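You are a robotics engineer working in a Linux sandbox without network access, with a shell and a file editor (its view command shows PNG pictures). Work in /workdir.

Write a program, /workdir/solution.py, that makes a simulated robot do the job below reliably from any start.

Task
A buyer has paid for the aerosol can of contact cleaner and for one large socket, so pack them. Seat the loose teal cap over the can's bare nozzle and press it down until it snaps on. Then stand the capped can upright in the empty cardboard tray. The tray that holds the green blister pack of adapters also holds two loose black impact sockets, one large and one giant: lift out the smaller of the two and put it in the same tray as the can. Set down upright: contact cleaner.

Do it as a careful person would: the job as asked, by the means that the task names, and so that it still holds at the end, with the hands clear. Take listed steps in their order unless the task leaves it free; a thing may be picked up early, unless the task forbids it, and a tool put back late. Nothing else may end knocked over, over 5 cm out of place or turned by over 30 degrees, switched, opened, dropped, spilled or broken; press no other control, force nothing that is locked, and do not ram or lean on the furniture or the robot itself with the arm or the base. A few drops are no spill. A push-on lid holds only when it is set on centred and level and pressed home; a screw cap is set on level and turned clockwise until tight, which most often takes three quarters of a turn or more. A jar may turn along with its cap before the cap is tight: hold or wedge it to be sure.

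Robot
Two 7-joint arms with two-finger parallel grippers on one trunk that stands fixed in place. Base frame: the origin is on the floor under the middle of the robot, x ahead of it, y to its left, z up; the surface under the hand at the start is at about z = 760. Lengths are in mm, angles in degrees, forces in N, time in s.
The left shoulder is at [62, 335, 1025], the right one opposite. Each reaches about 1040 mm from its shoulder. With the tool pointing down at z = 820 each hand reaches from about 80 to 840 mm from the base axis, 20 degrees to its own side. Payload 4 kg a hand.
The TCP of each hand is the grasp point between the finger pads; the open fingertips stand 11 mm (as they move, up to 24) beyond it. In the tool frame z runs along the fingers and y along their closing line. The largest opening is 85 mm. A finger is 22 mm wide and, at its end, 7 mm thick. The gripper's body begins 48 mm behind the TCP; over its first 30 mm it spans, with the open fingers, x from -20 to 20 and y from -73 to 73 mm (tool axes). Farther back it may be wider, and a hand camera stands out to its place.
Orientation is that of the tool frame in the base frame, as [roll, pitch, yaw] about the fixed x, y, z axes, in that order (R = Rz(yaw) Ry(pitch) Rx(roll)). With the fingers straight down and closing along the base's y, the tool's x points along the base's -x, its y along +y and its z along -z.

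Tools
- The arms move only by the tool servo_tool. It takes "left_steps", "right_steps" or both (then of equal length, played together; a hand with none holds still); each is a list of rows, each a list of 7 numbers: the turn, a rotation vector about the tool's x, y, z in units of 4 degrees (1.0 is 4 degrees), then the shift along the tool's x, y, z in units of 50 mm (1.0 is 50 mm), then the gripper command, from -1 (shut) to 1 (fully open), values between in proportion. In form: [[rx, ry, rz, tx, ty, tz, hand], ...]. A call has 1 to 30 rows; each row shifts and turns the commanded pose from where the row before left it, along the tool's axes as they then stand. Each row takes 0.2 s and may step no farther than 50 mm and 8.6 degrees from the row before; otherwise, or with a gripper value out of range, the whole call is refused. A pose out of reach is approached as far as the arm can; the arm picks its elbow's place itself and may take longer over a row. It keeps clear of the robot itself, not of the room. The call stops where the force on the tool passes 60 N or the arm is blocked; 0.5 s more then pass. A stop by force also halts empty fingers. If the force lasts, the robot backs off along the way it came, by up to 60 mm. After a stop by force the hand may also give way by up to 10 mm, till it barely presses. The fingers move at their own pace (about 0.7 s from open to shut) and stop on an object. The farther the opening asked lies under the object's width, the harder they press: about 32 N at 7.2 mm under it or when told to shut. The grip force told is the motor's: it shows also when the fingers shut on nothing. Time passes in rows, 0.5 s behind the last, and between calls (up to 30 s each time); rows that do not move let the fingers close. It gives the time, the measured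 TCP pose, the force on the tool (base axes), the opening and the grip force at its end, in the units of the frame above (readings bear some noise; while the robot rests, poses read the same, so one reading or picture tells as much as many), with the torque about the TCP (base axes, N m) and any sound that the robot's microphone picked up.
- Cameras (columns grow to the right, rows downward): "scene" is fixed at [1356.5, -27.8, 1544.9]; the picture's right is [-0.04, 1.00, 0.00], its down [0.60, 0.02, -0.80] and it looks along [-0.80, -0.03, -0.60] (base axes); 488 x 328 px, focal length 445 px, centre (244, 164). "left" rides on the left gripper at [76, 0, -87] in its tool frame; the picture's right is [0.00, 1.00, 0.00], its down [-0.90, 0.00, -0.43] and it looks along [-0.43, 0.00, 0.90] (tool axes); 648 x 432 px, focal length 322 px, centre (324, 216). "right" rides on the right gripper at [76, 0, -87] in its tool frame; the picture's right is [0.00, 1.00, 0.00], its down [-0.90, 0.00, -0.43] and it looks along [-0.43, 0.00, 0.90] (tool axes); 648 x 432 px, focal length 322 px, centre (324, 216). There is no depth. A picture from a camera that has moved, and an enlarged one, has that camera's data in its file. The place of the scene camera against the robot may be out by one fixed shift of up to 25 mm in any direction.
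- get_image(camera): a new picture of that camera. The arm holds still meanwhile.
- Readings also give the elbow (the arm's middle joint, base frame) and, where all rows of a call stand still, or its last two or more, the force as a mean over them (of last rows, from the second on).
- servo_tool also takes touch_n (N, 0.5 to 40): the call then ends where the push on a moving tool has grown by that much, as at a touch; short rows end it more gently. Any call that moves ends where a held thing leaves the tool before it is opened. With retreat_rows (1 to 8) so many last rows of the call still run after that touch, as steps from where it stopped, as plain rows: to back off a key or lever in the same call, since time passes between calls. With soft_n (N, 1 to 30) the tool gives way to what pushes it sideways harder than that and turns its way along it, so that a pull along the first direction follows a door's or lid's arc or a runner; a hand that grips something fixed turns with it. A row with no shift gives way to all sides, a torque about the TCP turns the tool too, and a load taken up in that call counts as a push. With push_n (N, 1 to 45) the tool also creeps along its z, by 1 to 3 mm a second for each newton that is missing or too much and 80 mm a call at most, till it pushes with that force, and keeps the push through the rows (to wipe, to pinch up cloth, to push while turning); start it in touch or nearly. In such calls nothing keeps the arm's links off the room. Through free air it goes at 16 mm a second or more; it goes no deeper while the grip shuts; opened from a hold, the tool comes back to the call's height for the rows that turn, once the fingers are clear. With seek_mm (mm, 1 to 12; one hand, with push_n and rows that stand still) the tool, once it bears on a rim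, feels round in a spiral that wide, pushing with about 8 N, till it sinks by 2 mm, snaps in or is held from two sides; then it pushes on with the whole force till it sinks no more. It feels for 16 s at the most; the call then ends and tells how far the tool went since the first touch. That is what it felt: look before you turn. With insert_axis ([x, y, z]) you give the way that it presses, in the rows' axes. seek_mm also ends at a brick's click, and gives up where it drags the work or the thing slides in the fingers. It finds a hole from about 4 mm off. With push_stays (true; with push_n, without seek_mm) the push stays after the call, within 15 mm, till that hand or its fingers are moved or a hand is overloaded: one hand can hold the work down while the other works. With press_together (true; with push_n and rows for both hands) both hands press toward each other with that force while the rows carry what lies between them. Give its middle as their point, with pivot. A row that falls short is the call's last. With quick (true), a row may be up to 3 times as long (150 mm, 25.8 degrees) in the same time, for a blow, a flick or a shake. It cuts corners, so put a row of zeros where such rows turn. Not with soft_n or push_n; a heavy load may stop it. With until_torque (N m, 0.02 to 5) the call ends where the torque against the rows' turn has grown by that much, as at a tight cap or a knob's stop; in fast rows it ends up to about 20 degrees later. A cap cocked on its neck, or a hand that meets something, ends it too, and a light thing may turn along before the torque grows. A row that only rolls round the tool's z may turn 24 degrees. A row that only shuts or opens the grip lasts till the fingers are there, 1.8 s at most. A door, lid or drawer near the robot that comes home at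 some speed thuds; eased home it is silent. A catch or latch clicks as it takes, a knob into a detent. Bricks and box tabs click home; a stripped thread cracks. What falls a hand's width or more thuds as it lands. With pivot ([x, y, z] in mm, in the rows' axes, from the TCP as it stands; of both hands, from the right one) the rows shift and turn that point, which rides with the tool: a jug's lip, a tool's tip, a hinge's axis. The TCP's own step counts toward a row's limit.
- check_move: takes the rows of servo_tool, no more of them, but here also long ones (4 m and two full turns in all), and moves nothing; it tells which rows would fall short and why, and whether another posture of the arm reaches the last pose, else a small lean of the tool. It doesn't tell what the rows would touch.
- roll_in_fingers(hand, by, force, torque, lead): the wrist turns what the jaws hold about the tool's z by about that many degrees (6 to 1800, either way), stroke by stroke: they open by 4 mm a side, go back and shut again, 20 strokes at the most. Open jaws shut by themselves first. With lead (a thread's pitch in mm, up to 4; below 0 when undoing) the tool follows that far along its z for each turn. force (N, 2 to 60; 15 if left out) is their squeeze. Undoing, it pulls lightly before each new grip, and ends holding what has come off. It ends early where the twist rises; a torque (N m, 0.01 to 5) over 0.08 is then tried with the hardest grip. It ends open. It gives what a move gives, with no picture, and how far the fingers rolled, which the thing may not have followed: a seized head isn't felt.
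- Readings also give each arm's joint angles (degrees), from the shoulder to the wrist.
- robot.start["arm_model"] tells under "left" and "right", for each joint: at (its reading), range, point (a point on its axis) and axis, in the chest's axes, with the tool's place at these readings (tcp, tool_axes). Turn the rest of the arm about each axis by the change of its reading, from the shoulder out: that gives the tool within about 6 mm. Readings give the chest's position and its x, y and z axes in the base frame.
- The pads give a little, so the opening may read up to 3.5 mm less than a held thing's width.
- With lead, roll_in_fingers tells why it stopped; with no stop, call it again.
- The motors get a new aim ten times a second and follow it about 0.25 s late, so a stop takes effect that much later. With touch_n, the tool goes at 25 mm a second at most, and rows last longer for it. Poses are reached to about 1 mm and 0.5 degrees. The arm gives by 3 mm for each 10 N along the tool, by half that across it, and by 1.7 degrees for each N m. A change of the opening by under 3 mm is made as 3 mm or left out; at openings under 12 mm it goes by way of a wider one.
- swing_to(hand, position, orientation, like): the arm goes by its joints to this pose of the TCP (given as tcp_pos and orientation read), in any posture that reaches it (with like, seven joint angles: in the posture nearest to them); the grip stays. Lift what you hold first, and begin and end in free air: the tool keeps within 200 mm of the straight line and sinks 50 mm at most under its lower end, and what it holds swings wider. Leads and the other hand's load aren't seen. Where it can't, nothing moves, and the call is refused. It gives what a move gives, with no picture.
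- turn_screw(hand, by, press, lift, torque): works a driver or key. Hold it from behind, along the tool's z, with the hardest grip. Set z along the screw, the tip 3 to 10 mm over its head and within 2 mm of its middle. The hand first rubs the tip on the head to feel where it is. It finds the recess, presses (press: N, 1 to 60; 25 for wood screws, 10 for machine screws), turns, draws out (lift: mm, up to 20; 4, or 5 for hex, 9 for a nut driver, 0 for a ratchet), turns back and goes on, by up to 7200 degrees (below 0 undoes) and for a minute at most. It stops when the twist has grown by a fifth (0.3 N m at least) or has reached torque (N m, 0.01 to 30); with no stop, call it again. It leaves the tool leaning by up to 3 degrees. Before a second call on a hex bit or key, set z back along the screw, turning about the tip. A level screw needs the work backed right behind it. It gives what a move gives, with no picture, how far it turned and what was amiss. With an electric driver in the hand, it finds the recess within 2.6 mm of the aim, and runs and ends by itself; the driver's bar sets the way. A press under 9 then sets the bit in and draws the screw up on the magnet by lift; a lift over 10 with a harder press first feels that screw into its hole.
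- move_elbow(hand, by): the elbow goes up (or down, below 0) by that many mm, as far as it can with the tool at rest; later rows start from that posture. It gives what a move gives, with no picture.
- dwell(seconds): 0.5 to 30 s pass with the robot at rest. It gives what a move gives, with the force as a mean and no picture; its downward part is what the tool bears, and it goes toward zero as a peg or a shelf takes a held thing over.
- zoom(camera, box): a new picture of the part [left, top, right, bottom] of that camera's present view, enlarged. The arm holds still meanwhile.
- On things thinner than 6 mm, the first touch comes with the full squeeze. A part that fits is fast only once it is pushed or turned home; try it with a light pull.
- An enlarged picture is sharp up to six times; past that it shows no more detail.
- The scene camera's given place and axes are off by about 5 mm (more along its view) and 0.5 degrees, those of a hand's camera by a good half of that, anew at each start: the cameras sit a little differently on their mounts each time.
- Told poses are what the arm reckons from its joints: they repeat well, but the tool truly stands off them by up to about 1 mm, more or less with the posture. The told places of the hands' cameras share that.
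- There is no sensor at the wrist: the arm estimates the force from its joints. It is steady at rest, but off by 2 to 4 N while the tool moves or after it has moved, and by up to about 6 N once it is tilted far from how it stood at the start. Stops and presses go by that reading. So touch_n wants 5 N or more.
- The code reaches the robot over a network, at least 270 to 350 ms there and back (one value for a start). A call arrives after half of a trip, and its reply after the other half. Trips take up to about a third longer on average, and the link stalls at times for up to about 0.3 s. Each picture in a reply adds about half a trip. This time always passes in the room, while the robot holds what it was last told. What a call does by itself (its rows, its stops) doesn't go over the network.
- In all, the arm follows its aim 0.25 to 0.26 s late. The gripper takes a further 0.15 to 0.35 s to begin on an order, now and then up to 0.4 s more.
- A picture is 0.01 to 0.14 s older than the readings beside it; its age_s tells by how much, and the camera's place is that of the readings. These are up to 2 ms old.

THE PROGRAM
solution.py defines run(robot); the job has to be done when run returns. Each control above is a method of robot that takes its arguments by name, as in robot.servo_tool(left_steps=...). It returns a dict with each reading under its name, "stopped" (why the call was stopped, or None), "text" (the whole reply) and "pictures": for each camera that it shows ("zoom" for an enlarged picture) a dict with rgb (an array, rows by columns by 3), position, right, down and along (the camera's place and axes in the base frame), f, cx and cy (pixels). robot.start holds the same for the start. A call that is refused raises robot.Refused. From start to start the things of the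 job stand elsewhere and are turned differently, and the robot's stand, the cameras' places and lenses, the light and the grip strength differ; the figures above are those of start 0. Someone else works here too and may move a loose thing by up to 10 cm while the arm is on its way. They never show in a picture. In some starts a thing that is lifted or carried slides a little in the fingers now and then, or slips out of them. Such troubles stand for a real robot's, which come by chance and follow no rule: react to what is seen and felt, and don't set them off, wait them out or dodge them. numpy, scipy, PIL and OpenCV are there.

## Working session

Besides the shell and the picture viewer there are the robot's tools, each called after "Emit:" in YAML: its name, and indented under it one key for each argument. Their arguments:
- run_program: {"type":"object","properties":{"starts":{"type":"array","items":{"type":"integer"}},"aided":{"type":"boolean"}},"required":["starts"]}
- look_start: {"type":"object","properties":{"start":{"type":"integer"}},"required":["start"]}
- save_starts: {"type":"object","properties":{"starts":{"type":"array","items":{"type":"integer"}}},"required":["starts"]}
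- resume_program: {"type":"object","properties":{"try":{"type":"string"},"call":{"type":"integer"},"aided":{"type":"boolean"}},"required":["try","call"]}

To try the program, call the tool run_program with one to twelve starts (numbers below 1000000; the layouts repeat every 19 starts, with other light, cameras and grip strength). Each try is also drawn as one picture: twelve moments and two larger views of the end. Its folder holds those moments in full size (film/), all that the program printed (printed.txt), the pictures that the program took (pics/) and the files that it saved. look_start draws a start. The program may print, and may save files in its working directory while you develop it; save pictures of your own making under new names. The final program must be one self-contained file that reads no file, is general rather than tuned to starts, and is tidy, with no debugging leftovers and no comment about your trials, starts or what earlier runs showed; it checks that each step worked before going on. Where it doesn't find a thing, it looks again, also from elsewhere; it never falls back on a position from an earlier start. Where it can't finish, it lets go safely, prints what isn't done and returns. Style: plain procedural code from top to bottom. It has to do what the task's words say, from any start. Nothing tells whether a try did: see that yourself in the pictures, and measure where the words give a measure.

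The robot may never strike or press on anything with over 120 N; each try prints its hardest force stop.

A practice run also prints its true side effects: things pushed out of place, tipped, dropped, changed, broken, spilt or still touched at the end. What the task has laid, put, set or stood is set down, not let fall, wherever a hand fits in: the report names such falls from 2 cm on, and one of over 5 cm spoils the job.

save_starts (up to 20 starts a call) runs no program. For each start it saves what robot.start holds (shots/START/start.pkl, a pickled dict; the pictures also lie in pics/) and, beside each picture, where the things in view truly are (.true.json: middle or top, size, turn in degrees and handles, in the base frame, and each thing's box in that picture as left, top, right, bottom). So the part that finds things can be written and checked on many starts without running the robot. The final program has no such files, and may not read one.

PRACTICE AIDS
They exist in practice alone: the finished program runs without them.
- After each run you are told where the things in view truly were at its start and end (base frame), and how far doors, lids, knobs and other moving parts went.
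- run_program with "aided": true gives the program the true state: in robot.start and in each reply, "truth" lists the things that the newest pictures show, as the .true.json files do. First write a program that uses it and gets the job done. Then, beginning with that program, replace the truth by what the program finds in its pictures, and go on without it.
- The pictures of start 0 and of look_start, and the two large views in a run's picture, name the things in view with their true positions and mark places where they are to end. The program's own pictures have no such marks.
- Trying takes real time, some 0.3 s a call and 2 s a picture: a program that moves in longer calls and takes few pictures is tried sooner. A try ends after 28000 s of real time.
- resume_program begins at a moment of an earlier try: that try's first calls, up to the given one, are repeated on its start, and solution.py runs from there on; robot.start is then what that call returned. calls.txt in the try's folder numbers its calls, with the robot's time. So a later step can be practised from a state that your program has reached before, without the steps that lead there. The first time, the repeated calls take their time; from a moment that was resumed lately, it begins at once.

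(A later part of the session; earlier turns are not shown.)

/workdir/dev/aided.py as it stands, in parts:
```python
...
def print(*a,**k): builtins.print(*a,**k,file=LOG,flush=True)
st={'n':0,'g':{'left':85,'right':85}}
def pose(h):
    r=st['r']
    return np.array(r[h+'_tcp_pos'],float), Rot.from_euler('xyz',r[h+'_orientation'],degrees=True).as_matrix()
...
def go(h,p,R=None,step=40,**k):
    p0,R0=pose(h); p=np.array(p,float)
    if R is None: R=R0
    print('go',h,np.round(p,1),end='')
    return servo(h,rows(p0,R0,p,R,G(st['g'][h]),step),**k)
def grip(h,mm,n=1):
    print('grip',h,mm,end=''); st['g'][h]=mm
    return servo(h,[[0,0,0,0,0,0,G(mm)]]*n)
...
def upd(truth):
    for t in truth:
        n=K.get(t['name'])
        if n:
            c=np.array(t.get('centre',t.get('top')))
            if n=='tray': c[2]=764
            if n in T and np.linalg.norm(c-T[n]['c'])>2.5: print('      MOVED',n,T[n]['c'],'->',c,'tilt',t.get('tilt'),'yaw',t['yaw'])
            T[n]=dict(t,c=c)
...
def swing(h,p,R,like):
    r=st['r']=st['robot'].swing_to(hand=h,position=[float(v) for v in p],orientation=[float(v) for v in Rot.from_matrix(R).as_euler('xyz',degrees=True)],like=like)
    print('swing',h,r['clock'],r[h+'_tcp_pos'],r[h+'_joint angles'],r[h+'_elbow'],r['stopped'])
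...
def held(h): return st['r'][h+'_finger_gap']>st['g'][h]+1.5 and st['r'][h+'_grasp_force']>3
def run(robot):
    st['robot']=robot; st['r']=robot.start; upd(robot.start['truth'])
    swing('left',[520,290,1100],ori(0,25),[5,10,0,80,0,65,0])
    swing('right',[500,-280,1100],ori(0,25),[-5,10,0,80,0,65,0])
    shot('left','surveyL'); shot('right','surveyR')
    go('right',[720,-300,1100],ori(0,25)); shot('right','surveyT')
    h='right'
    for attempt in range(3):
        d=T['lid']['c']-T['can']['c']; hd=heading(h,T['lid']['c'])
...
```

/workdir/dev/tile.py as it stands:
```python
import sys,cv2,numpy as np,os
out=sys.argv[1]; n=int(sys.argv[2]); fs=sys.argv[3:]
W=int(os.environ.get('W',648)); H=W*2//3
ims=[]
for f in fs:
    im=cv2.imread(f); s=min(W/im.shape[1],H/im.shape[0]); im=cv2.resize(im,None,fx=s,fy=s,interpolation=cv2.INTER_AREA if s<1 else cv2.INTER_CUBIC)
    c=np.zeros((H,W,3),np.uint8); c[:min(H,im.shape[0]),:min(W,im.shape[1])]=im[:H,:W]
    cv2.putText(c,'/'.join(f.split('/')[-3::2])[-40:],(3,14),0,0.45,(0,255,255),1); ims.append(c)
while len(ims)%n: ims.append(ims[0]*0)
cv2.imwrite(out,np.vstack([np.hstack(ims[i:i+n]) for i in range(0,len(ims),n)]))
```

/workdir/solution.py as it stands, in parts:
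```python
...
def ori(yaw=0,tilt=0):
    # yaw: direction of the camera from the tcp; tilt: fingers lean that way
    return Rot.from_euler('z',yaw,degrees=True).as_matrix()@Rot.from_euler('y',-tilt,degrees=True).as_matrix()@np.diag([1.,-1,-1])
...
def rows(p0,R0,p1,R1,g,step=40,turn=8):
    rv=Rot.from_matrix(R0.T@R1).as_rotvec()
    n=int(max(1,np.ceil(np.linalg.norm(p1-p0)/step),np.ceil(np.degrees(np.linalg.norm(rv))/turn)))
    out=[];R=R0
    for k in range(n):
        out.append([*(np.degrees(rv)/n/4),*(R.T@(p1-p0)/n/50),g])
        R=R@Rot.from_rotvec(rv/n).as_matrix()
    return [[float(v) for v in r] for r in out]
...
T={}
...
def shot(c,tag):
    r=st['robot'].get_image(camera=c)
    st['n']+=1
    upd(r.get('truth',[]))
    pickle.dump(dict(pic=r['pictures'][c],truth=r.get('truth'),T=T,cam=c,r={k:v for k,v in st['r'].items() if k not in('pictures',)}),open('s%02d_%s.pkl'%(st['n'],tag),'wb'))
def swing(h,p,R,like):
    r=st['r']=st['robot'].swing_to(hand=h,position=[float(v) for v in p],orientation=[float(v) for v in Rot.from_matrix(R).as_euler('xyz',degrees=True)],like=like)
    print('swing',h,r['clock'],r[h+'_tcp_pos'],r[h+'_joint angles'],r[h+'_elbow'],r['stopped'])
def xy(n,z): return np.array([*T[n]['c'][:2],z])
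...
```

View /workdir/dev/t.png

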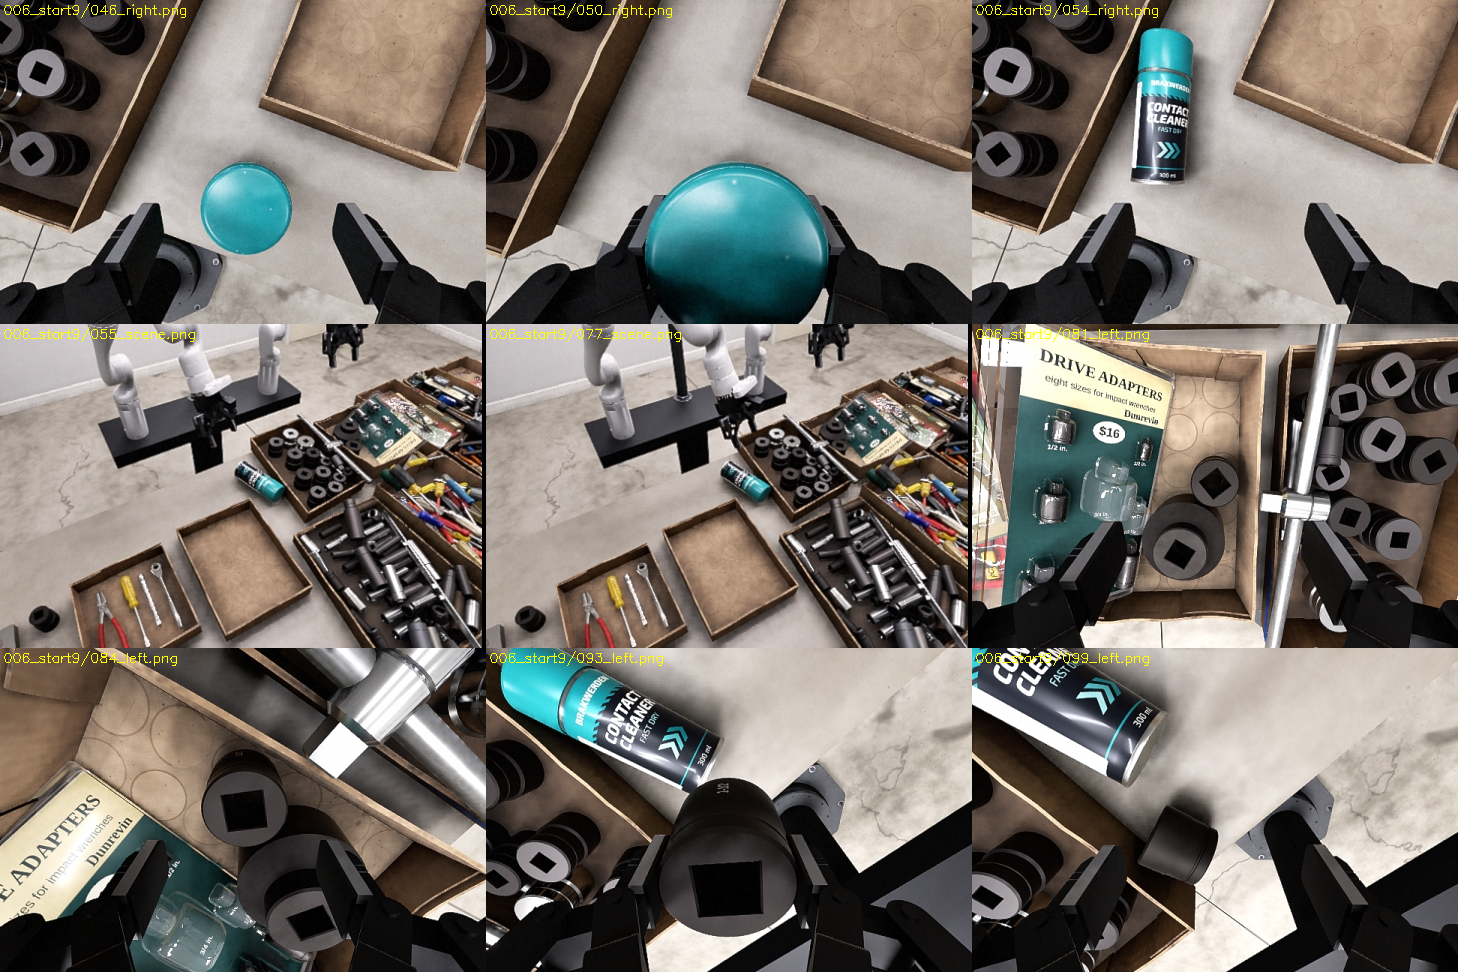

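```bash
cd /workdir; sed -n 22,34p runs/006_start9/calls.txt | tr '\n' ';'; sed -n 34,44p runs/006_start9/calls.txt | tr '\n' ';'; python3 - <<'E'
s=open('dev/aided.py').read()
s=s[:s.index('def run(robot)')]
open('dev/lib.py','w').write(s)
E
cat dev/lib.py > solution.py; cat >> solution.py <<'E'
def tr():
    t={x['name']:x for x in st['r']['truth']}
    c=t['contact cleaner can']; print('        can',c['centre'],c['tilt'],np.round(np.array(c['centre'])-pose('right')[0]))
def run(robot):
    st['robot']=robot; st['r']=robot.start; upd(robot.start['truth'])
    st['r']=robot.dwell(seconds=0.5); h='right'
    tr()
    grip(h,50)
    for z in [912,918,924,930,936,942,950,960,970,985,985,985]:
        go(h,[527,-155,z]); tr()
E
```

```text
22 41.8 s servo_tool;23 42.8 s servo_tool;24 43.1 s get_image;25 45.3 s servo_tool;26 49.2 s servo_tool;27 49.5 s get_image;28 50.8 s servo_tool;29 51.1 s get_image;30 52.5 s servo_tool;31 53.5 s servo_tool;32 57.2 s servo_tool;33 59.1 s servo_tool;34 60.5 s servo_tool;34 60.5 s servo_tool;35 60.8 s get_image;36 62.6 s servo_tool;37 63.0 s get_image;38 64.7 s servo_tool;39 66.2 s servo_tool;40 67.3 s servo_tool;41 67.7 s get_image;42 69.2 s servo_tool;43 70.9 s servo_tool;44 71.2 s get_image;
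```

Emit:
resume_program:
  try: "006_start9"
  call: 38
  aided: true

```text
start 9: the program ran to its end; ended at 80 s after 14 calls; force stops 0; side effects: lubricant can/cap is still touched; picture: runs/007_start9/film.png
truly, at the start (base frame, mm): contact cleaner can middle [527.0, -155.0, 841.0], turned 84.0 degrees; sold tray top [800.0, -260.0, 764.0], turned -90.0 degrees; large impact socket middle [637.0, 325.0, 792.0], turned -52.0 degrees; socket middle [468.0, 161.0, 794.0], turned -21.0 degrees; impact socket middle [480.0, 86.0, 794.0], turned -34.0 degrees; socket middle [537.0, 180.0, 796.0], turned -86.0 degrees; impact socket middle [570.0, 105.0, 796.0], turned -4.0 degrees; sliding t-bar middle [604.0, 234.0, 838.0], turned 175.0 degrees; sliding head middle [617.0, 233.0, 838.0], slid to 0.0 (shut -171.0, open 197.0); lid middle [510.0, -250.0, 783.0], turned -90.0 degrees; impact socket middle [597.0, 166.0, 795.0], turned -17.0 degrees; heavy socket tray middle [601.0, 118.0, 790.0], turned -90.0 degrees; drive adapter middle [687.0, 201.0, 827.0], turned -6.0 degrees; impact socket middle [648.0, 186.0, 790.0], turned -59.0 degrees; impact socket middle [663.0, 74.0, 794.0], turned -57.0 degrees; impact socket middle [687.0, 136.0, 794.0], turned -26.0 degrees
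truly, at the end (base frame, mm): contact cleaner can middle [529.0, -155.0, 883.0], turned 84.0 degrees; sold tray top [800.0, -260.0, 764.0], turned -90.0 degrees; large impact socket middle [637.0, 325.0, 792.0], turned -52.0 degrees; lid middle [529.0, -155.0, 955.0], turned 32.0 degrees; sliding t-bar middle [604.0, 234.0, 838.0], turned 175.0 degrees; sliding head middle [617.0, 233.0, 838.0], slid to 0.0 (shut -171.0, open 197.0); impact socket middle [480.0, 86.0, 794.0], turned -34.0 degrees; giant impact socket middle [561.0, 364.0, 806.0], turned -122.0 degrees; socket middle [537.0, 180.0, 796.0], turned -86.0 degrees; impact socket middle [570.0, 105.0, 796.0], turned -4.0 degrees; impact socket middle [663.0, 74.0, 794.0], turned -57.0 degrees; drive adapter middle [687.0, 201.0, 827.0], turned -6.0 degrees; socket middle [468.0, 161.0, 794.0], turned -21.0 degrees; adapter set pack middle [623.0, 458.0, 846.0], turned -103.0 degrees; impact socket middle [597.0, 166.0, 795.0], turned -17.0 degrees; impact socket tray middle [619.0, 398.0, 804.0], turned -90.0 degrees
truly, parts that move: sliding head slides from -171 (shut) to 197 (open) mm: 0 at the start, 0 to 0 on the way, 0 at the end
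```

```bash
cd /workdir; sed -e 's/J \[[^]]*\] el [0-9]*//' runs/007_start9/log.txt | cut -c1-170
```

```text
        can [527.0, -155.0, 841.0] 0 [  1.   0. -66.]
grip right 50   t 67.5 [526.4, -155.0, 906.7] F [-0.7, 0.3, 0.8] gap 65.1 29.0   
go right [ 527. -155.  912.]   t 68.5 [527.3, -155.5, 910.7] F [0.1, 0.9, -2.5] gap 65.1 28.7   
        can [528.0, -155.0, 845.0] 0 [  1.   0. -66.]
go right [ 527. -155.  918.]   t 69.5 [527.6, -154.8, 919.6] F [-1.4, 0.3, -2.4] gap 65.1 28.3   
        can [528.0, -155.0, 854.0] 0 [  0.  -0. -66.]
go right [ 527. -155.  924.]   t 70.6 [526.2, -155.2, 923.3] F [-1.2, 0.3, -2.0] gap 65.1 28.7   
        can [527.0, -155.0, 857.0] 0 [  1.   0. -66.]
go right [ 527. -155.  930.]   t 71.7 [527.3, -155.1, 930.6] F [-0.5, -0.2, -4.3] gap 65.1 29.1   
        can [528.0, -155.0, 865.0] 0 [  1.   0. -66.]
go right [ 527. -155.  936.]   t 72.7 [526.7, -154.5, 935.5] F [-0.6, 0.3, -3.0] gap 65.1 29.0   
        can [527.0, -155.0, 869.0] 0 [  0.  -0. -66.]
go right [ 527. -155.  942.]   t 73.8 [527.9, -155.1, 943.0] F [0.5, 0.2, -0.5] gap 64.8 5.0   
        can [528.0, -154.0, 841.0] 1 [   0.    1. -102.]
go right [ 527. -155.  950.]   t 74.8 [526.2, -155.2, 949.2] F [-1.4, 0.9, -3.7] gap 64.8 28.5   
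        can [526.0, -155.0, 847.0] 0 [  -0.    0. -102.]
go right [ 527. -155.  960.]   t 75.9 [527.4, -155.0, 960.3] F [-0.2, 0.5, -3.5] gap 64.8 28.4   
        can [528.0, -154.0, 858.0] 0 [   1.    1. -102.]
go right [ 527. -155.  970.]   t 76.9 [526.4, -155.2, 969.3] F [-0.4, 1.1, -2.3] gap 64.8 29.0   
        can [527.0, -154.0, 867.0] 0 [   1.    1. -102.]
go right [ 527. -155.  985.]   t 77.9 [526.4, -154.6, 984.9] F [-0.2, 0.8, -2.6] gap 64.8 28.8   
        can [527.0, -154.0, 883.0] 0 [   1.    1. -102.]
go right [ 527. -155.  985.]   t 79.0 [527.0, -154.9, 985.6] F [-1.4, 0.9, -3.0] gap 64.8 28.4   
        can [528.0, -154.0, 884.0] 0 [   1.    1. -102.]
go right [ 527. -155.  985.]   t 80.1 [528.2, -155.5, 984.4] F [-1.6, 0.1, -3.6] gap 64.8 28.3   
        can [529.0, -155.0, 883.0] 0 [   1.    0. -101.]
```

```bash
cd /workdir; cat dev/lib.py > solution.py; cat >> solution.py <<'E'
def tr(tag=''):
    t={x['name']:x for x in st['r']['truth']}
    for n in ['contact cleaner can','lid']:
        if n in t: c=t[n]; print('        ',tag,n,c['centre'],c['tilt'],np.round(np.array(c['centre'])-pose('right')[0]))
def zoom(c,tag,box):
    r=st['robot'].zoom(camera=c,box=box); st['n']+=1
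    pickle.dump(dict(pic=r['pictures']['zoom'],truth=r.get('truth'),T=T,cam=c,r={k:v for k,v in st['r'].items() if k not in('pictures',)}),open('s%02d_%s.pkl'%(st['n'],tag),'wb'))
def run(robot):
    st['robot']=robot; st['r']=robot.start; upd(robot.start['truth'])
    swing('left',[600,90,1100],ori(-90,50),[0,20,0,70,-60,80,30])
    swing('right',[500,-280,1100],ori(0,25),[-5,10,0,80,0,65,0])
    shot('left','watch'); shot('right','survey')
    h='right'
    # gripper portraits
    go('left',[560,60,1080],ori(-90,85))
    grip(h,74)
    go(h,[560,-200,1040],ori(0)); shot('left','portrait')
    go(h,[560,-200,1040],ori(-90)); shot('left','portrait')
    grip(h,85)
    go('left',[600,90,1100],ori(-90,50))
    R=ori(-60)
    go(h,xy('lid',980),R); go(h,xy('lid',785),R); grip(h,58); shot(h,'cap_held')
    go(h,xy('lid',985),R); R=ori(20)
    go(h,xy('can',985)-60*R[:,0],R); shot(h,'can_off'); zoom(h,'can_offz',[216,20,432,164]); shot('left','watch')
    for d in [(3,0),(0,5),(-7,0),(0,-9)]:
        shot(h,'x'); off=pose(h)[0]-T['lid']['c']; off[2]=0
        go(h,xy('can',960)+off+[*d,0],R); tr('before %s'%(d,))
        go(h,xy('can',900)+off+[*d,0],R,step=2.5,touch_n=7); tr('after')
        go(h,xy('can',960),R)
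    shot(h,'x'); off=pose(h)[0]-T['lid']['c']; off[2]=0
    go(h,xy('can',960)+off+[3,3,0],R); go(h,xy('can',900)+off+[3,3,0],R,step=2.5,touch_n=28); tr('pressed')
    grip(h,85); go(h,xy('can',1000),R); shot(h,'capped')
    R=ori(80,70)
    p=xy('can',850)
    print(robot.check_move(right_steps=rows(*pose(h),p-90*R[:,2]+[0,0,100],R,1,400,60))['text'])
    print(robot.check_move(right_steps=rows(*pose(h),np.array([1100.,-200,900]),ori(0),1,200,60)))
    go(h,p-90*R[:,2]+[0,0,100],R); go(h,p-90*R[:,2],R); shot(h,'can_pre'); shot('left','watch')
    go(h,p-3*R[:,2],R,step=20); tr(); grip(h,50); shot(h,'can_held'); tr()
    go(h,p+[0,0,72],R); shot(h,'can_held'); shot('left','watch'); tr()
    R=ori(20,70)
    go(h,xy('tray',922)+[30,0,0],R); shot(h,'can_held'); shot('left','watch'); tr()
    go(h,xy('tray',865)+[30,0,0],R); go(h,xy('tray',835)+[30,0,0],R,step=3,touch_n=6); tr()
    grip(h,85); go(h,pose(h)[0]-90*R[:,2],R); shot(h,'can_set'); shot('left','watch'); tr()
E
```

```text
(no output)
```

Emit:
run_program:
  starts: [13]
  aided: true

```text
start 13: the program ran to its end; ended at 109 s after 64 calls; force stops 0; side effects: flat sold was pushed out of place; picture: runs/008_start13/film.png
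truly, at the start (base frame, mm): contact cleaner can middle [410.0, -85.0, 841.0], turned -79.0 degrees; sold tray top [750.0, -260.0, 764.0], turned -90.0 degrees; large impact socket middle [587.0, 325.0, 792.0], turned -52.0 degrees; sliding t-bar middle [554.0, 234.0, 838.0], turned 175.0 degrees; socket middle [418.0, 161.0, 794.0], turned -21.0 degrees; sliding head middle [567.0, 233.0, 838.0], slid to 0.0 (shut -171.0, open 197.0); impact socket middle [430.0, 86.0, 794.0], turned -34.0 degrees; socket middle [487.0, 180.0, 796.0], turned -86.0 degrees; impact socket middle [520.0, 105.0, 796.0], turned -4.0 degrees; impact socket middle [547.0, 166.0, 795.0], turned -17.0 degrees; drive adapter middle [637.0, 201.0, 827.0], turned -6.0 degrees; heavy socket tray middle [551.0, 118.0, 790.0], turned -90.0 degrees; impact socket middle [598.0, 186.0, 790.0], turned -59.0 degrees; impact socket middle [613.0, 74.0, 794.0], turned -57.0 degrees; impact socket middle [637.0, 136.0, 794.0], turned -26.0 degrees; lid middle [460.0, -250.0, 783.0], turned -90.0 degrees
truly, at the end (base frame, mm): contact cleaner can middle [992.0, -329.0, 841.0], turned -130.0 degrees; sold tray top [1180.0, -403.0, 764.0], turned -108.0 degrees; large impact socket middle [587.0, 325.0, 792.0], turned -52.0 degrees; lid middle [992.0, -329.0, 912.0], turned -65.0 degrees; ratchet handle middle [745.0, -475.0, 777.0], turned 0.0 degrees; drive adapter middle [637.0, 201.0, 827.0], turned -6.0 degrees; extension bar middle [735.0, -520.0, 771.0], turned 0.0 degrees; sliding head middle [567.0, 233.0, 838.0], slid to 0.0 (shut -171.0, open 197.0); sold tray middle [1180.0, -403.0, 787.0], turned -108.0 degrees; sliding t-bar middle [554.0, 234.0, 838.0], turned 175.0 degrees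; impact socket middle [613.0, 74.0, 794.0], turned -57.0 degrees; new stock tray middle [745.0, -560.0, 787.0], turned -90.0 degrees; deep socket middle [879.0, -77.0, 791.0], turned 7.0 degrees; impact socket middle [637.0, 136.0, 794.0], turned -26.0 degrees; impact socket middle [520.0, 105.0, 796.0], turned -4.0 degrees; impact socket middle [944.0, -74.0, 779.0], turned -4.0 degrees
truly, parts that move: sliding head slides from -171 (shut) to 197 (open) mm: 0 at the start, 0 to 0 on the way, 0 at the end
```

```bash
cd /workdir; sed -e 's/stopped in row.*now l/TOUCH/' runs/008_start13/log.txt | grep -v MOVED | cut -c1-600;  python3 dev/tile.py dev/t.png 3 $(ls runs/008_start13/pics/*.png | grep -v /000_ | sed -n '1p;3,4p;7,8p;15,17p;19,22p')
```

```text
swing left 4.1 [600.2, 89.9, 1099.7] [-23.9, 42.6, -50.3, 68.7, -18.1, 67.9, 81.1] [313.8, 450.9, 1337.9] None
swing right 13.5 [500.0, -280.2, 1100.2] [-16.2, 1.6, -25.7, 100.5, 5.7, 53.4, -11.6] [67.1, -338.1, 1445.1] None
go left [ 560.   60. 1080.]   t 16.8 [560.2, 59.7, 1080.4] F [5.0, -0.1, -1.9] gap 85.1 0.0 J [-39  66 -70  92 -37  47 112] el 1204  
grip right 74   t 18.4 [500.1, -280.0, 1100.1] F [-2.3, 1.1, 0.4] gap 74.1 0.0 J [-16   2 -26 100   6  53 -12] el 1445  
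go right [ 560. -200. 1040.]   t 20.1 [560.0, -199.9, 1040.0] F [-1.0, 1.7, 0.6] gap 74.3 0.0 J [  3  31 -21  68  11  83 -22] el 1386  
go right [ 560. -200. 1040.]   t 23.9 [560.0, -200.1, 1039.8] F [-0.4, -0.3, -0.4] gap 74.3 0.1 J [  15   29    0   69    0   82 -104] el 1393  
grip right 85   t 26.1 [560.0, -200.0, 1039.6] F [-0.6, -0.3, -0.7] gap 85.1 0.1 J [  15   29    0   69    0   82 -104] el 1393  
go left [ 600.   90. 1100.]   t 28.1 [599.8, 90.3, 1099.7] F [2.1, -2.7, -0.9] gap 85.1 0.1 J [-24  42 -50  69 -18  68  81] el 1338  
go right [ 460. -250.  980.]   t 29.9 [459.5, -249.9, 980.9] F [0.5, 1.5, 1.3] gap 85.1 0.1 J [  7  17  -6  98   2  64 -73] el 1427  
go right [ 460. -250.  785.]   t 31.7 [460.2, -250.9, 784.1] F [0.3, -0.2, 0.7] gap 85.1 0.0 J [  8  36  -4 113   5  31 -76] el 1363  
grip right 58   t 33.3 [460.0, -251.0, 784.2] F [0.4, -0.1, 1.2] gap 62.1 8.6 J [  8  36  -4 113   5  31 -76] el 1364  
go right [ 459. -251.  985.]   t 36.1 [458.5, -251.1, 985.5] F [-1.0, 1.6, -0.5] gap 62.1 9.4 J [  5  17  -8  98   2  65 -73] el 1426  
go right [ 353.6 -105.5  985. ]   t 39.0 [353.8, -104.8, 984.2] F [0.1, -1.5, -0.9] gap 61.6 7.6 J [ 15  14 -28 104   8  64 -26] el 1433  
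go right [412.8 -84.8 960. ]   t 42.7 [413.3, -84.3, 959.8] F [-0.9, 0.1, -0.6] gap 63.2 10.5 J [ 17  24 -25  96  11  63 -25] el 1411  
         before (3, 0) contact cleaner can [410.0, -85.0, 841.0] 0 [  -3.   -1. -119.]
         before (3, 0) lid [414.0, -84.0, 949.0] 0 [  1.   0. -11.]
go right [412.8 -84.8 900. ]   t 47.0 [411.8, -84.9, 924.2] F [-1.6, 0.5, 0.3] gap 64.9 15.4 J [ 18  26 -24 100  12  57 -26] el 1404 stopped in row 17 (right hand): the force on the tool changed by as much as was asked; the commanded pose now  
         after contact cleaner can [410.0, -85.0, 841.0] 0 [ -2.  -0. -83.]
         after lid [412.0, -84.0, 914.0] 0 [  0.   1. -10.]
go right [410. -85. 960.]   t 48.1 [410.9, -85.5, 960.0] F [0.6, 0.6, -0.8] gap 64.9 15.0 J [ 17  23 -25  97  11  62 -25] el 1412  
go right [411.9 -80.5 960. ]   t 49.8 [412.3, -79.9, 960.3] F [-1.3, 0.1, -1.4] gap 64.9 15.6 J [ 18  24 -25  96  11  63 -26] el 1411  
         before (0, 5) contact cleaner can [412.0, -85.0, 841.0] 0 [  -0.   -5. -119.]
         before (0, 5) lid [413.0, -79.0, 950.0] 0 [  1.   1. -10.]
go right [411.9 -80.5 900. ]   t 54.1 [411.6, -81.7, 924.7] F [-0.7, -0.5, -1.0] gap 64.9 15.3 J [ 18  26 -24  99  13  58 -27] el 1403 stopped in row 17 (right hand): the force on the tool changed by as much as was asked; the commanded pose now  
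         after contact cleaner can [412.0, -84.0, 841.0] 0 [  0.  -2. -84.]
         after lid [412.0, -81.0, 914.0] 1 [  0.   1. -11.]
go right [412. -85. 960.]   t 55.3 [412.5, -83.7, 960.2] F [-1.6, 1.3, 0.2] gap 64.9 15.5 J [ 17  23 -25  96  11  63 -25] el 1412  
go right [405.5 -83.7 960. ]   t 57.0 [405.0, -84.4, 959.8] F [-0.5, -0.5, 1.2] gap 64.9 14.7 J [ 17  22 -25  98  10  62 -25] el 1414  
         before (-7, 0) contact cleaner can [412.0, -84.0, 841.0] 0 [   7.    0. -119.]
         before (-7, 0) lid [405.0, -84.0, 950.0] 0 [  0.   0. -10.]
go right [405.5 -83.7 900. ]   t 61.2 [406.6, -83.3, 925.1] F [-0.2, 0.3, 3.7] gap 64.9 15.4 J [ 19  25 -24 101  12  56 -28] el 1406 stopped in row 17 (right hand): the force on the tool changed by as much as was asked; the commanded pose now  
         after contact cleaner can [410.0, -83.0, 841.0] 0 [  3.   0. -84.]
         after lid [407.0, -83.0, 915.0] 1 [  0.   0. -10.]
go right [412. -84. 960.]   t 62.3 [410.5, -85.0, 959.7] F [0.2, 0.4, 0.0] gap 64.9 14.9 J [ 17  23 -25  96  10  63 -24] el 1412  
go right [410.5 -94.  960. ]   t 64.0 [411.1, -93.4, 959.1] F [-0.8, 0.0, -0.8] gap 64.9 15.1 J [ 16  22 -24  98  10  62 -24] el 1415  
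         before (0, -9) contact cleaner can [411.0, -84.0, 841.0] 0 [  -0.    9. -118.]
         before (0, -9) lid [411.0, -93.0, 949.0] 0 [ -0.   0. -10.]
go right [410.5 -94.  900. ]   t 68.3 [410.8, -92.2, 924.6] F [-2.9, 2.3, 1.4] gap 64.9 15.3 J [ 17  25 -23 101  12  56 -25] el 1407 stopped in row 17 (right hand): the force on the tool changed by as much as was asked; the commanded pose now  
         after contact cleaner can [411.0, -89.0, 841.0] 1 [  0.   3. -84.]
         after lid [411.0, -92.0, 915.0] 0 [  0.   0. -10.]
go right [411. -84. 960.]   t 69.5 [411.1, -85.5, 960.3] F [-0.5, -2.0, -0.2] gap 64.9 15.1 J [ 18  23 -24  96  10  63 -25] el 1413  
go right [414.1 -85.5 960. ]   t 71.3 [414.2, -85.0, 960.0] F [-2.1, -1.2, 0.3] gap 64.9 15.4 J [ 18  24 -24  96  11  63 -24] el 1412  
go right [414.1 -85.5 900. ]   t 77.7 [415.9, -85.6, 906.8] F [-1.0, -2.4, 14.4] gap 64.9 14.3 J [ 19  27 -22 102  13  53 -27] el 1401  snap
         pressed contact cleaner can [413.0, -87.0, 841.0] 0 [ -3.  -1. -66.]
         pressed lid [413.0, -87.0, 913.0] 0 [-3. -1.  6.]
grip right 85   t 79.8 [415.9, -85.7, 906.8] F [-0.7, -0.4, 0.5] gap 85.1 0.1 J [ 19  27 -22 102  13  53 -27] el 1401  
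go right [ 411.  -88. 1000.]   t 81.6 [410.2, -87.7, 993.1] F [-1.1, -1.3, -0.9] gap 85.1 0.0 J [ 17  21 -24  93   9  68 -23] el 1418  
every row is in reach
{'stopped': None, 'text': 'right hand would fall short: row 2, 3, 4 (row 2: joint 4 at its end (1 is at the shoulder); short by 26.0 mm and 1.0 degrees; no clear posture reaches the last pose from here)', 'right hand would fall short': 'row 2, 3, 4 (row 2: joint 4 at its end (1 is at the shoulder); short by 26.0 mm and 1.0 degrees; no clear posture reaches the last pose from here)', 'truth': [{'name': 'contact cleaner can', 'centre': [413.0, -87.0, 841.0], 'size': [66.0, 66.0, 162.0], 'yaw': -79.0, 'tilt': 0, 'foot_top_z': [760.0, 921.0]}, {'name': 'sold tray', 'top': [750.0, -260.0, 764.0], '
go right [ 398.3 -170.3  980.8]   t 87.0 [398.5, -170.2, 981.1] F [-1.3, 2.5, -0.3] gap 85.1 0.1 J [-70  62 -76 129 -25  27 112] el 1227  
go right [ 398.3 -170.3  880.8]   t 88.7 [397.7, -169.6, 880.1] F [-3.0, 2.1, 0.2] gap 85.1 0.1 J [-66  77 -65 130 -16  18 120] el 1127  
go right [412.5 -89.8 851. ]   t 91.8 [413.9, -90.6, 851.6] F [-1.7, 2.9, -0.7] gap 85.1 0.1 J [-53  86 -67 131 -16   0 119] el 1060  
          contact cleaner can [413.0, -87.0, 841.0] 0 [ -1.   4. -11.]
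          lid [412.0, -86.0, 912.0] 0 [-2.  5. 60.]
grip right 50   t 93.3 [413.1, -90.6, 851.7] F [-2.1, 2.5, -0.2] gap 65.5 25.5 J [-53  86 -67 131 -16   0 119] el 1059  
          contact cleaner can [413.0, -86.0, 841.0] 0 [ -0.   5. -11.]
          lid [413.0, -86.0, 912.0] 0 [-0.  5. 60.]
go right [413. -87. 922.]   t 95.3 [412.9, -86.6, 920.8] F [-2.8, 2.7, -3.6] gap 66.0 25.8 J [-53  76 -74 132 -21   3 112] el 1134  
          contact cleaner can [413.0, -83.0, 848.0] 1 [  0.   4. -73.]
          lid [413.0, -83.0, 919.0] 1 [ 0.  4. -2.]
go right [ 780. -260.  922.]   t 99.7 [781.3, -259.6, 923.2] F [-3.5, 2.8, -4.6] gap 66.0 25.6 J [-44  86 -84 105 -25 -41 104] el 1057  
          contact cleaner can [784.0, -257.0, 850.0] 1 [  3.   3. -73.]
          lid [784.0, -258.0, 921.0] 1 [ 3.  2. -2.]
go right [1000. -329.  865.]   t 103.0 [1000.2, -327.1, 890.6] F [-9.6, 3.4, 17.8] gap 65.5 26.0 J [-23  81 -51  46 -46   7 103] el 1092  
go right [1000. -329.  835.]   t 104.7 [1000.6, -327.8, 885.1] F [-3.2, 3.6, -3.1] gap 65.5 25.5 J [-23  81 -50  46 -45   7 101] el 1094 TOUCH 
          contact cleaner can [995.0, -329.0, 841.0] 0 [ -6.  -1. -44.]
          lid [995.0, -329.0, 912.0] 0 [-6. -1. 27.]
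grip right 85   t 106.4 [1000.1, -327.9, 887.3] F [-2.3, 3.4, -1.7] gap 85.1 0.1 J [-22  80 -47  46 -46   8  99] el 1103  
go right [ 920.6 -356.8  918.1]   t 108.0 [920.5, -356.3, 916.9] F [-1.7, 3.1, 0.5] gap 85.1 0.0 J [-38  79 -67  70 -38  -7 107] el 1111  
          contact cleaner can [992.0, -329.0, 841.0] 0 [ 72.  27. -76.]
          lid [992.0, -329.0, 912.0] 0 [72. 27. -5.]
```

View /workdir/dev/t.png

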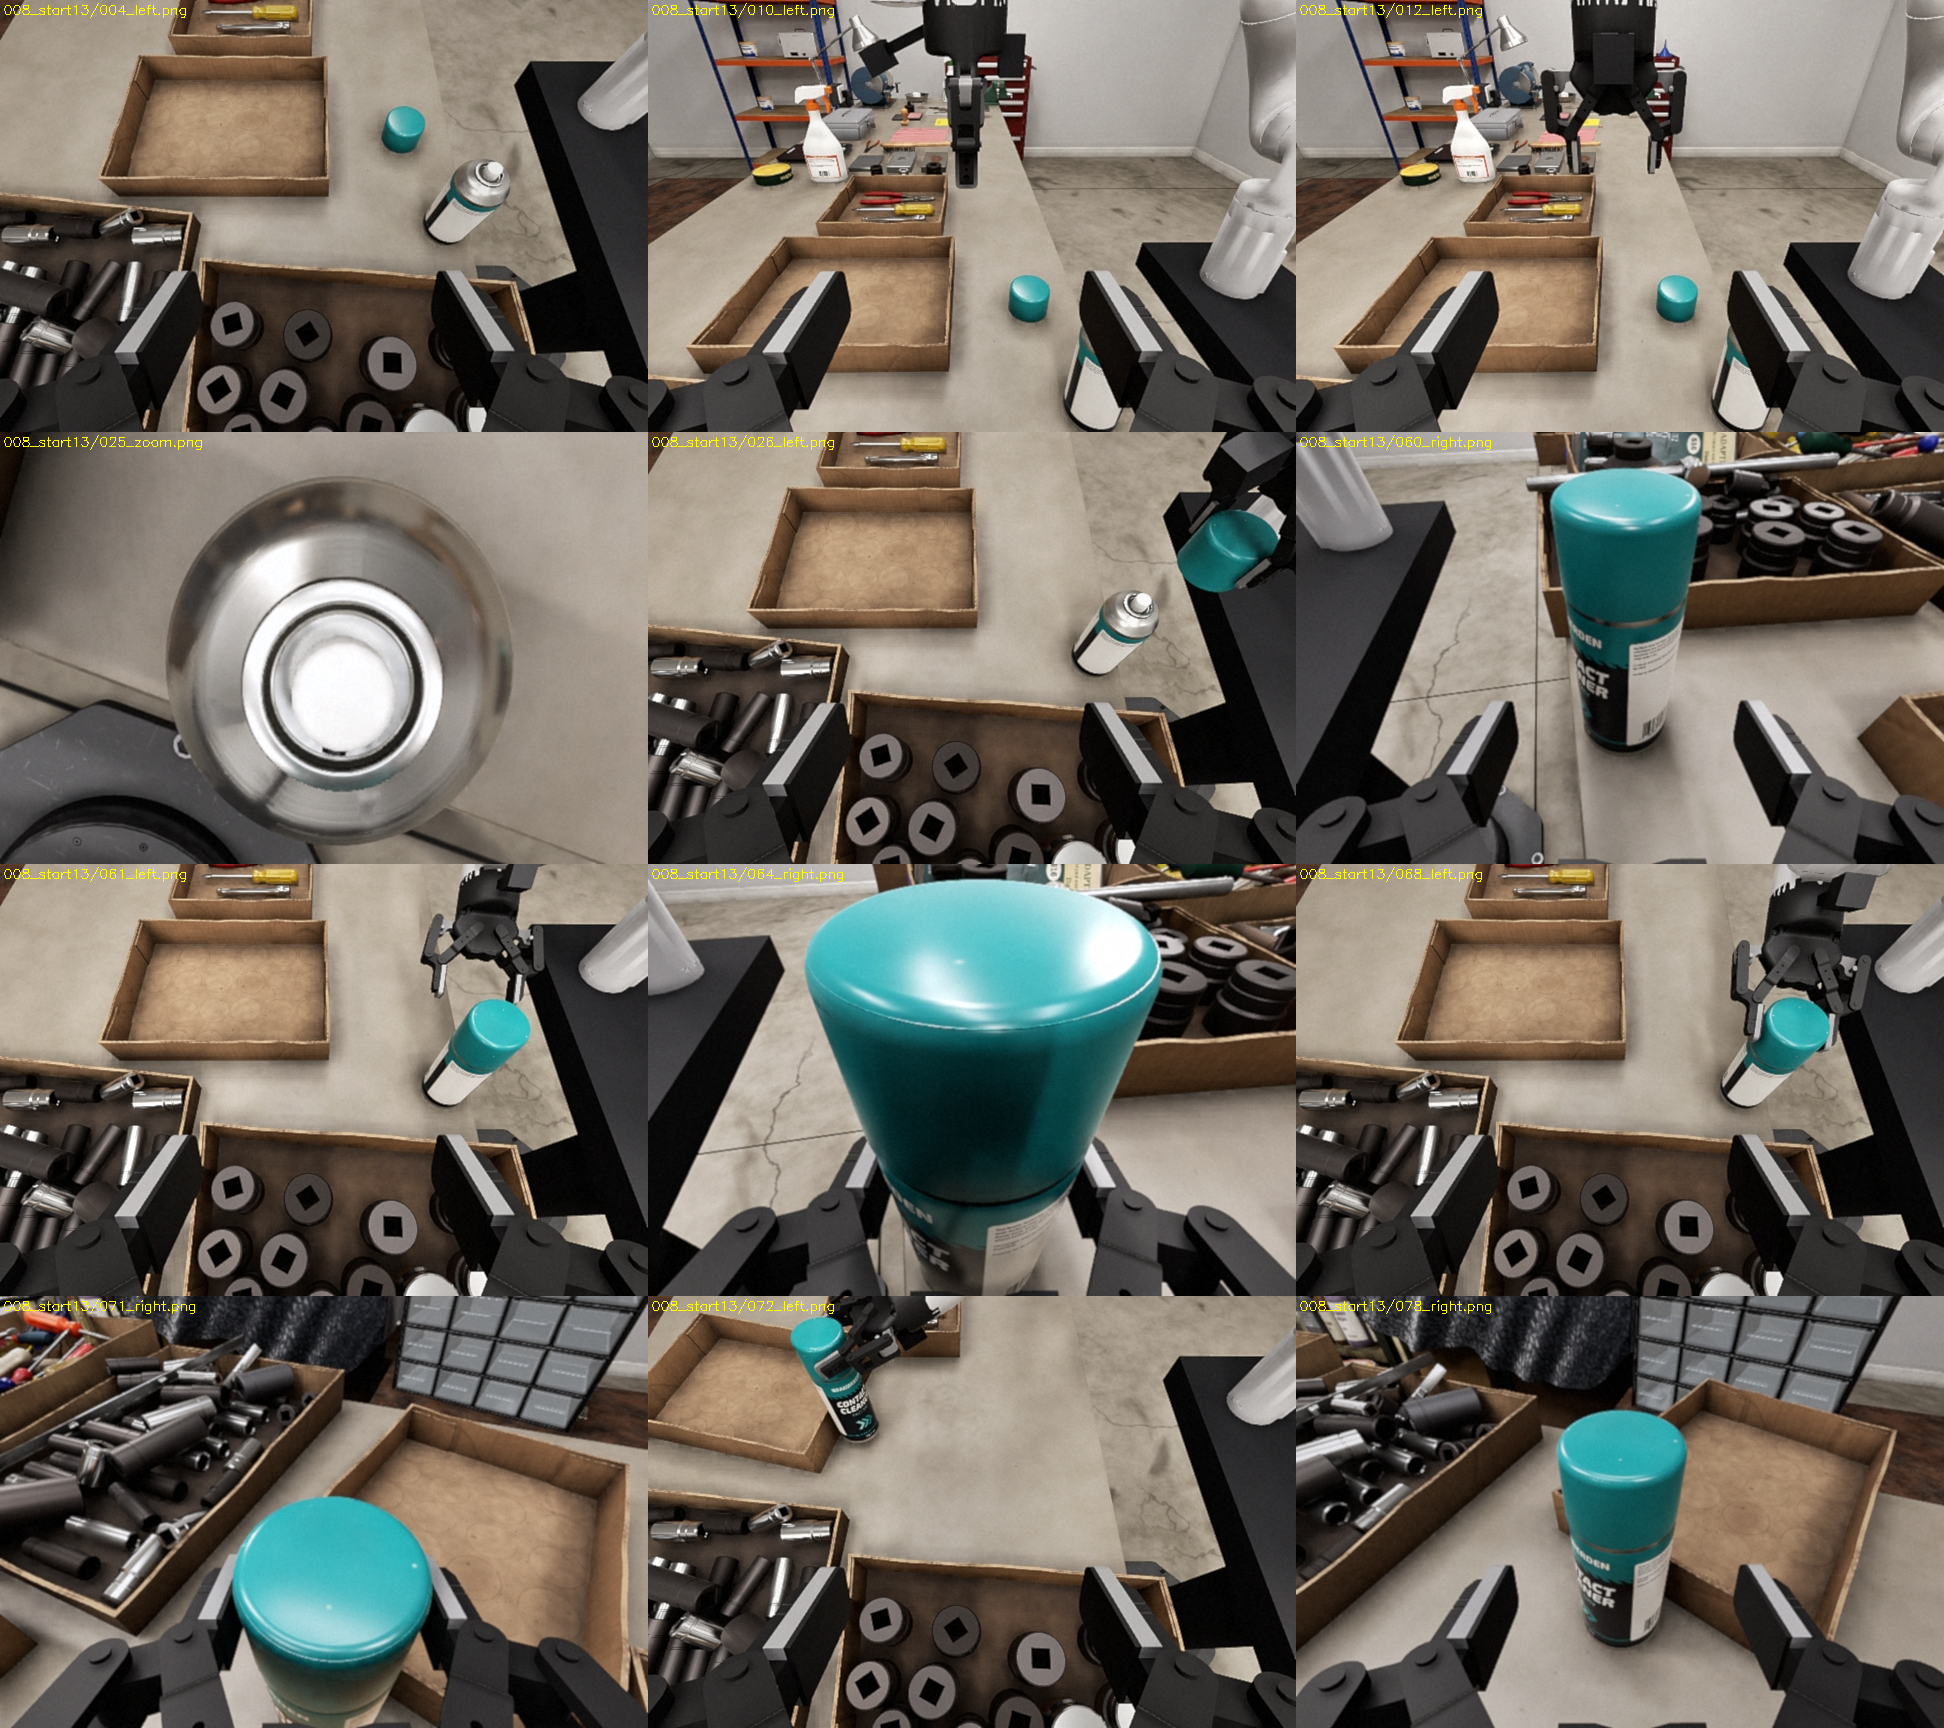

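```bash
cd /workdir; cat > dev/util.py <<'E'
import pickle,glob,numpy as np,cv2
from scipy.spatial.transform import Rotation as Rot
def load(f): return pickle.load(open(f,'rb'))
def proj(pic,P):
    d=np.asarray(P,float)-pic['position']; z=d@pic['along']
    return np.stack([pic['cx']+pic['f']*(d@pic['right'])/z,pic['cy']+pic['f']*(d@pic['down'])/z],-1)
def plane(pic,o,ex,ey,w,h,s):
    u,v=np.meshgrid(np.arange(0,w,s),np.arange(0,h,s))
    P=np.array(o,float)+u[...,None]*np.array(ex,float)+v[...,None]*np.array(ey,float)
    q=(proj(pic,P)-0.5).astype(np.float32)
    return cv2.remap(np.ascontiguousarray(pic['rgb'][:,:,::-1]),q[...,0],q[...,1],cv2.INTER_CUBIC)
def grid(im,s,step,x0,y0,sx=1,sy=1):
    im=im.copy(); ov=im.copy()
    for k in range(0,int(im.shape[1]*s),step):
        cv2.line(ov,(int(k/s),0),(int(k/s),9999),(0,255,255),1); cv2.putText(im,str(x0+sx*k),(int(k/s)+1,10),0,.35,(0,0,255),1);cv2.putText(ov,str(x0+sx*k),(int(k/s)+1,10),0,.35,(0,0,255),1)
    for k in range(0,int(im.shape[0]*s),step):
        cv2.line(ov,(0,int(k/s)),(9999,int(k/s)),(0,255,255),1); cv2.putText(im,str(y0+sy*k),(0,int(k/s)-2),0,.35,(0,0,255),1);cv2.putText(ov,str(y0+sy*k),(0,int(k/s)-2),0,.35,(0,0,255),1)
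    return cv2.addWeighted(im,.65,ov,.35,0)
E
python3 - <<'E'
import sys; sys.path.insert(0,'dev')
from util import *
fs=sorted(glob.glob('runs/008_start13/s*portrait.pkl'))
ims=[]
for f in fs:
    s=load(f); p=np.array(s['r']['right_tcp_pos'])
    im=plane(s['pic'],p+[120,0,160],[-1,0,0],[0,0,-1],220,200,0.4)
    im=(255*(im/255.)**0.6).astype(np.uint8)
    ims.append(grid(im,0.4,20,120,160,-1,-1))
s=load('runs/002_start0/../003_start0/s04_side.pkl')
pic=s['pic']; c=np.array([451,-196,760.]); d=c-pic['position']; d[2]=0; d/=np.linalg.norm(d); ex=np.array([d[1],-d[0],0])
ims.append(grid(plane(pic,c-60*ex+[0,0,180],ex,[0,0,-1],120,200,0.4),0.4,10,-60,180,1,-1))
cv2.imwrite('dev/t.png',np.hstack(ims))
E
```

```text
(no output)
```

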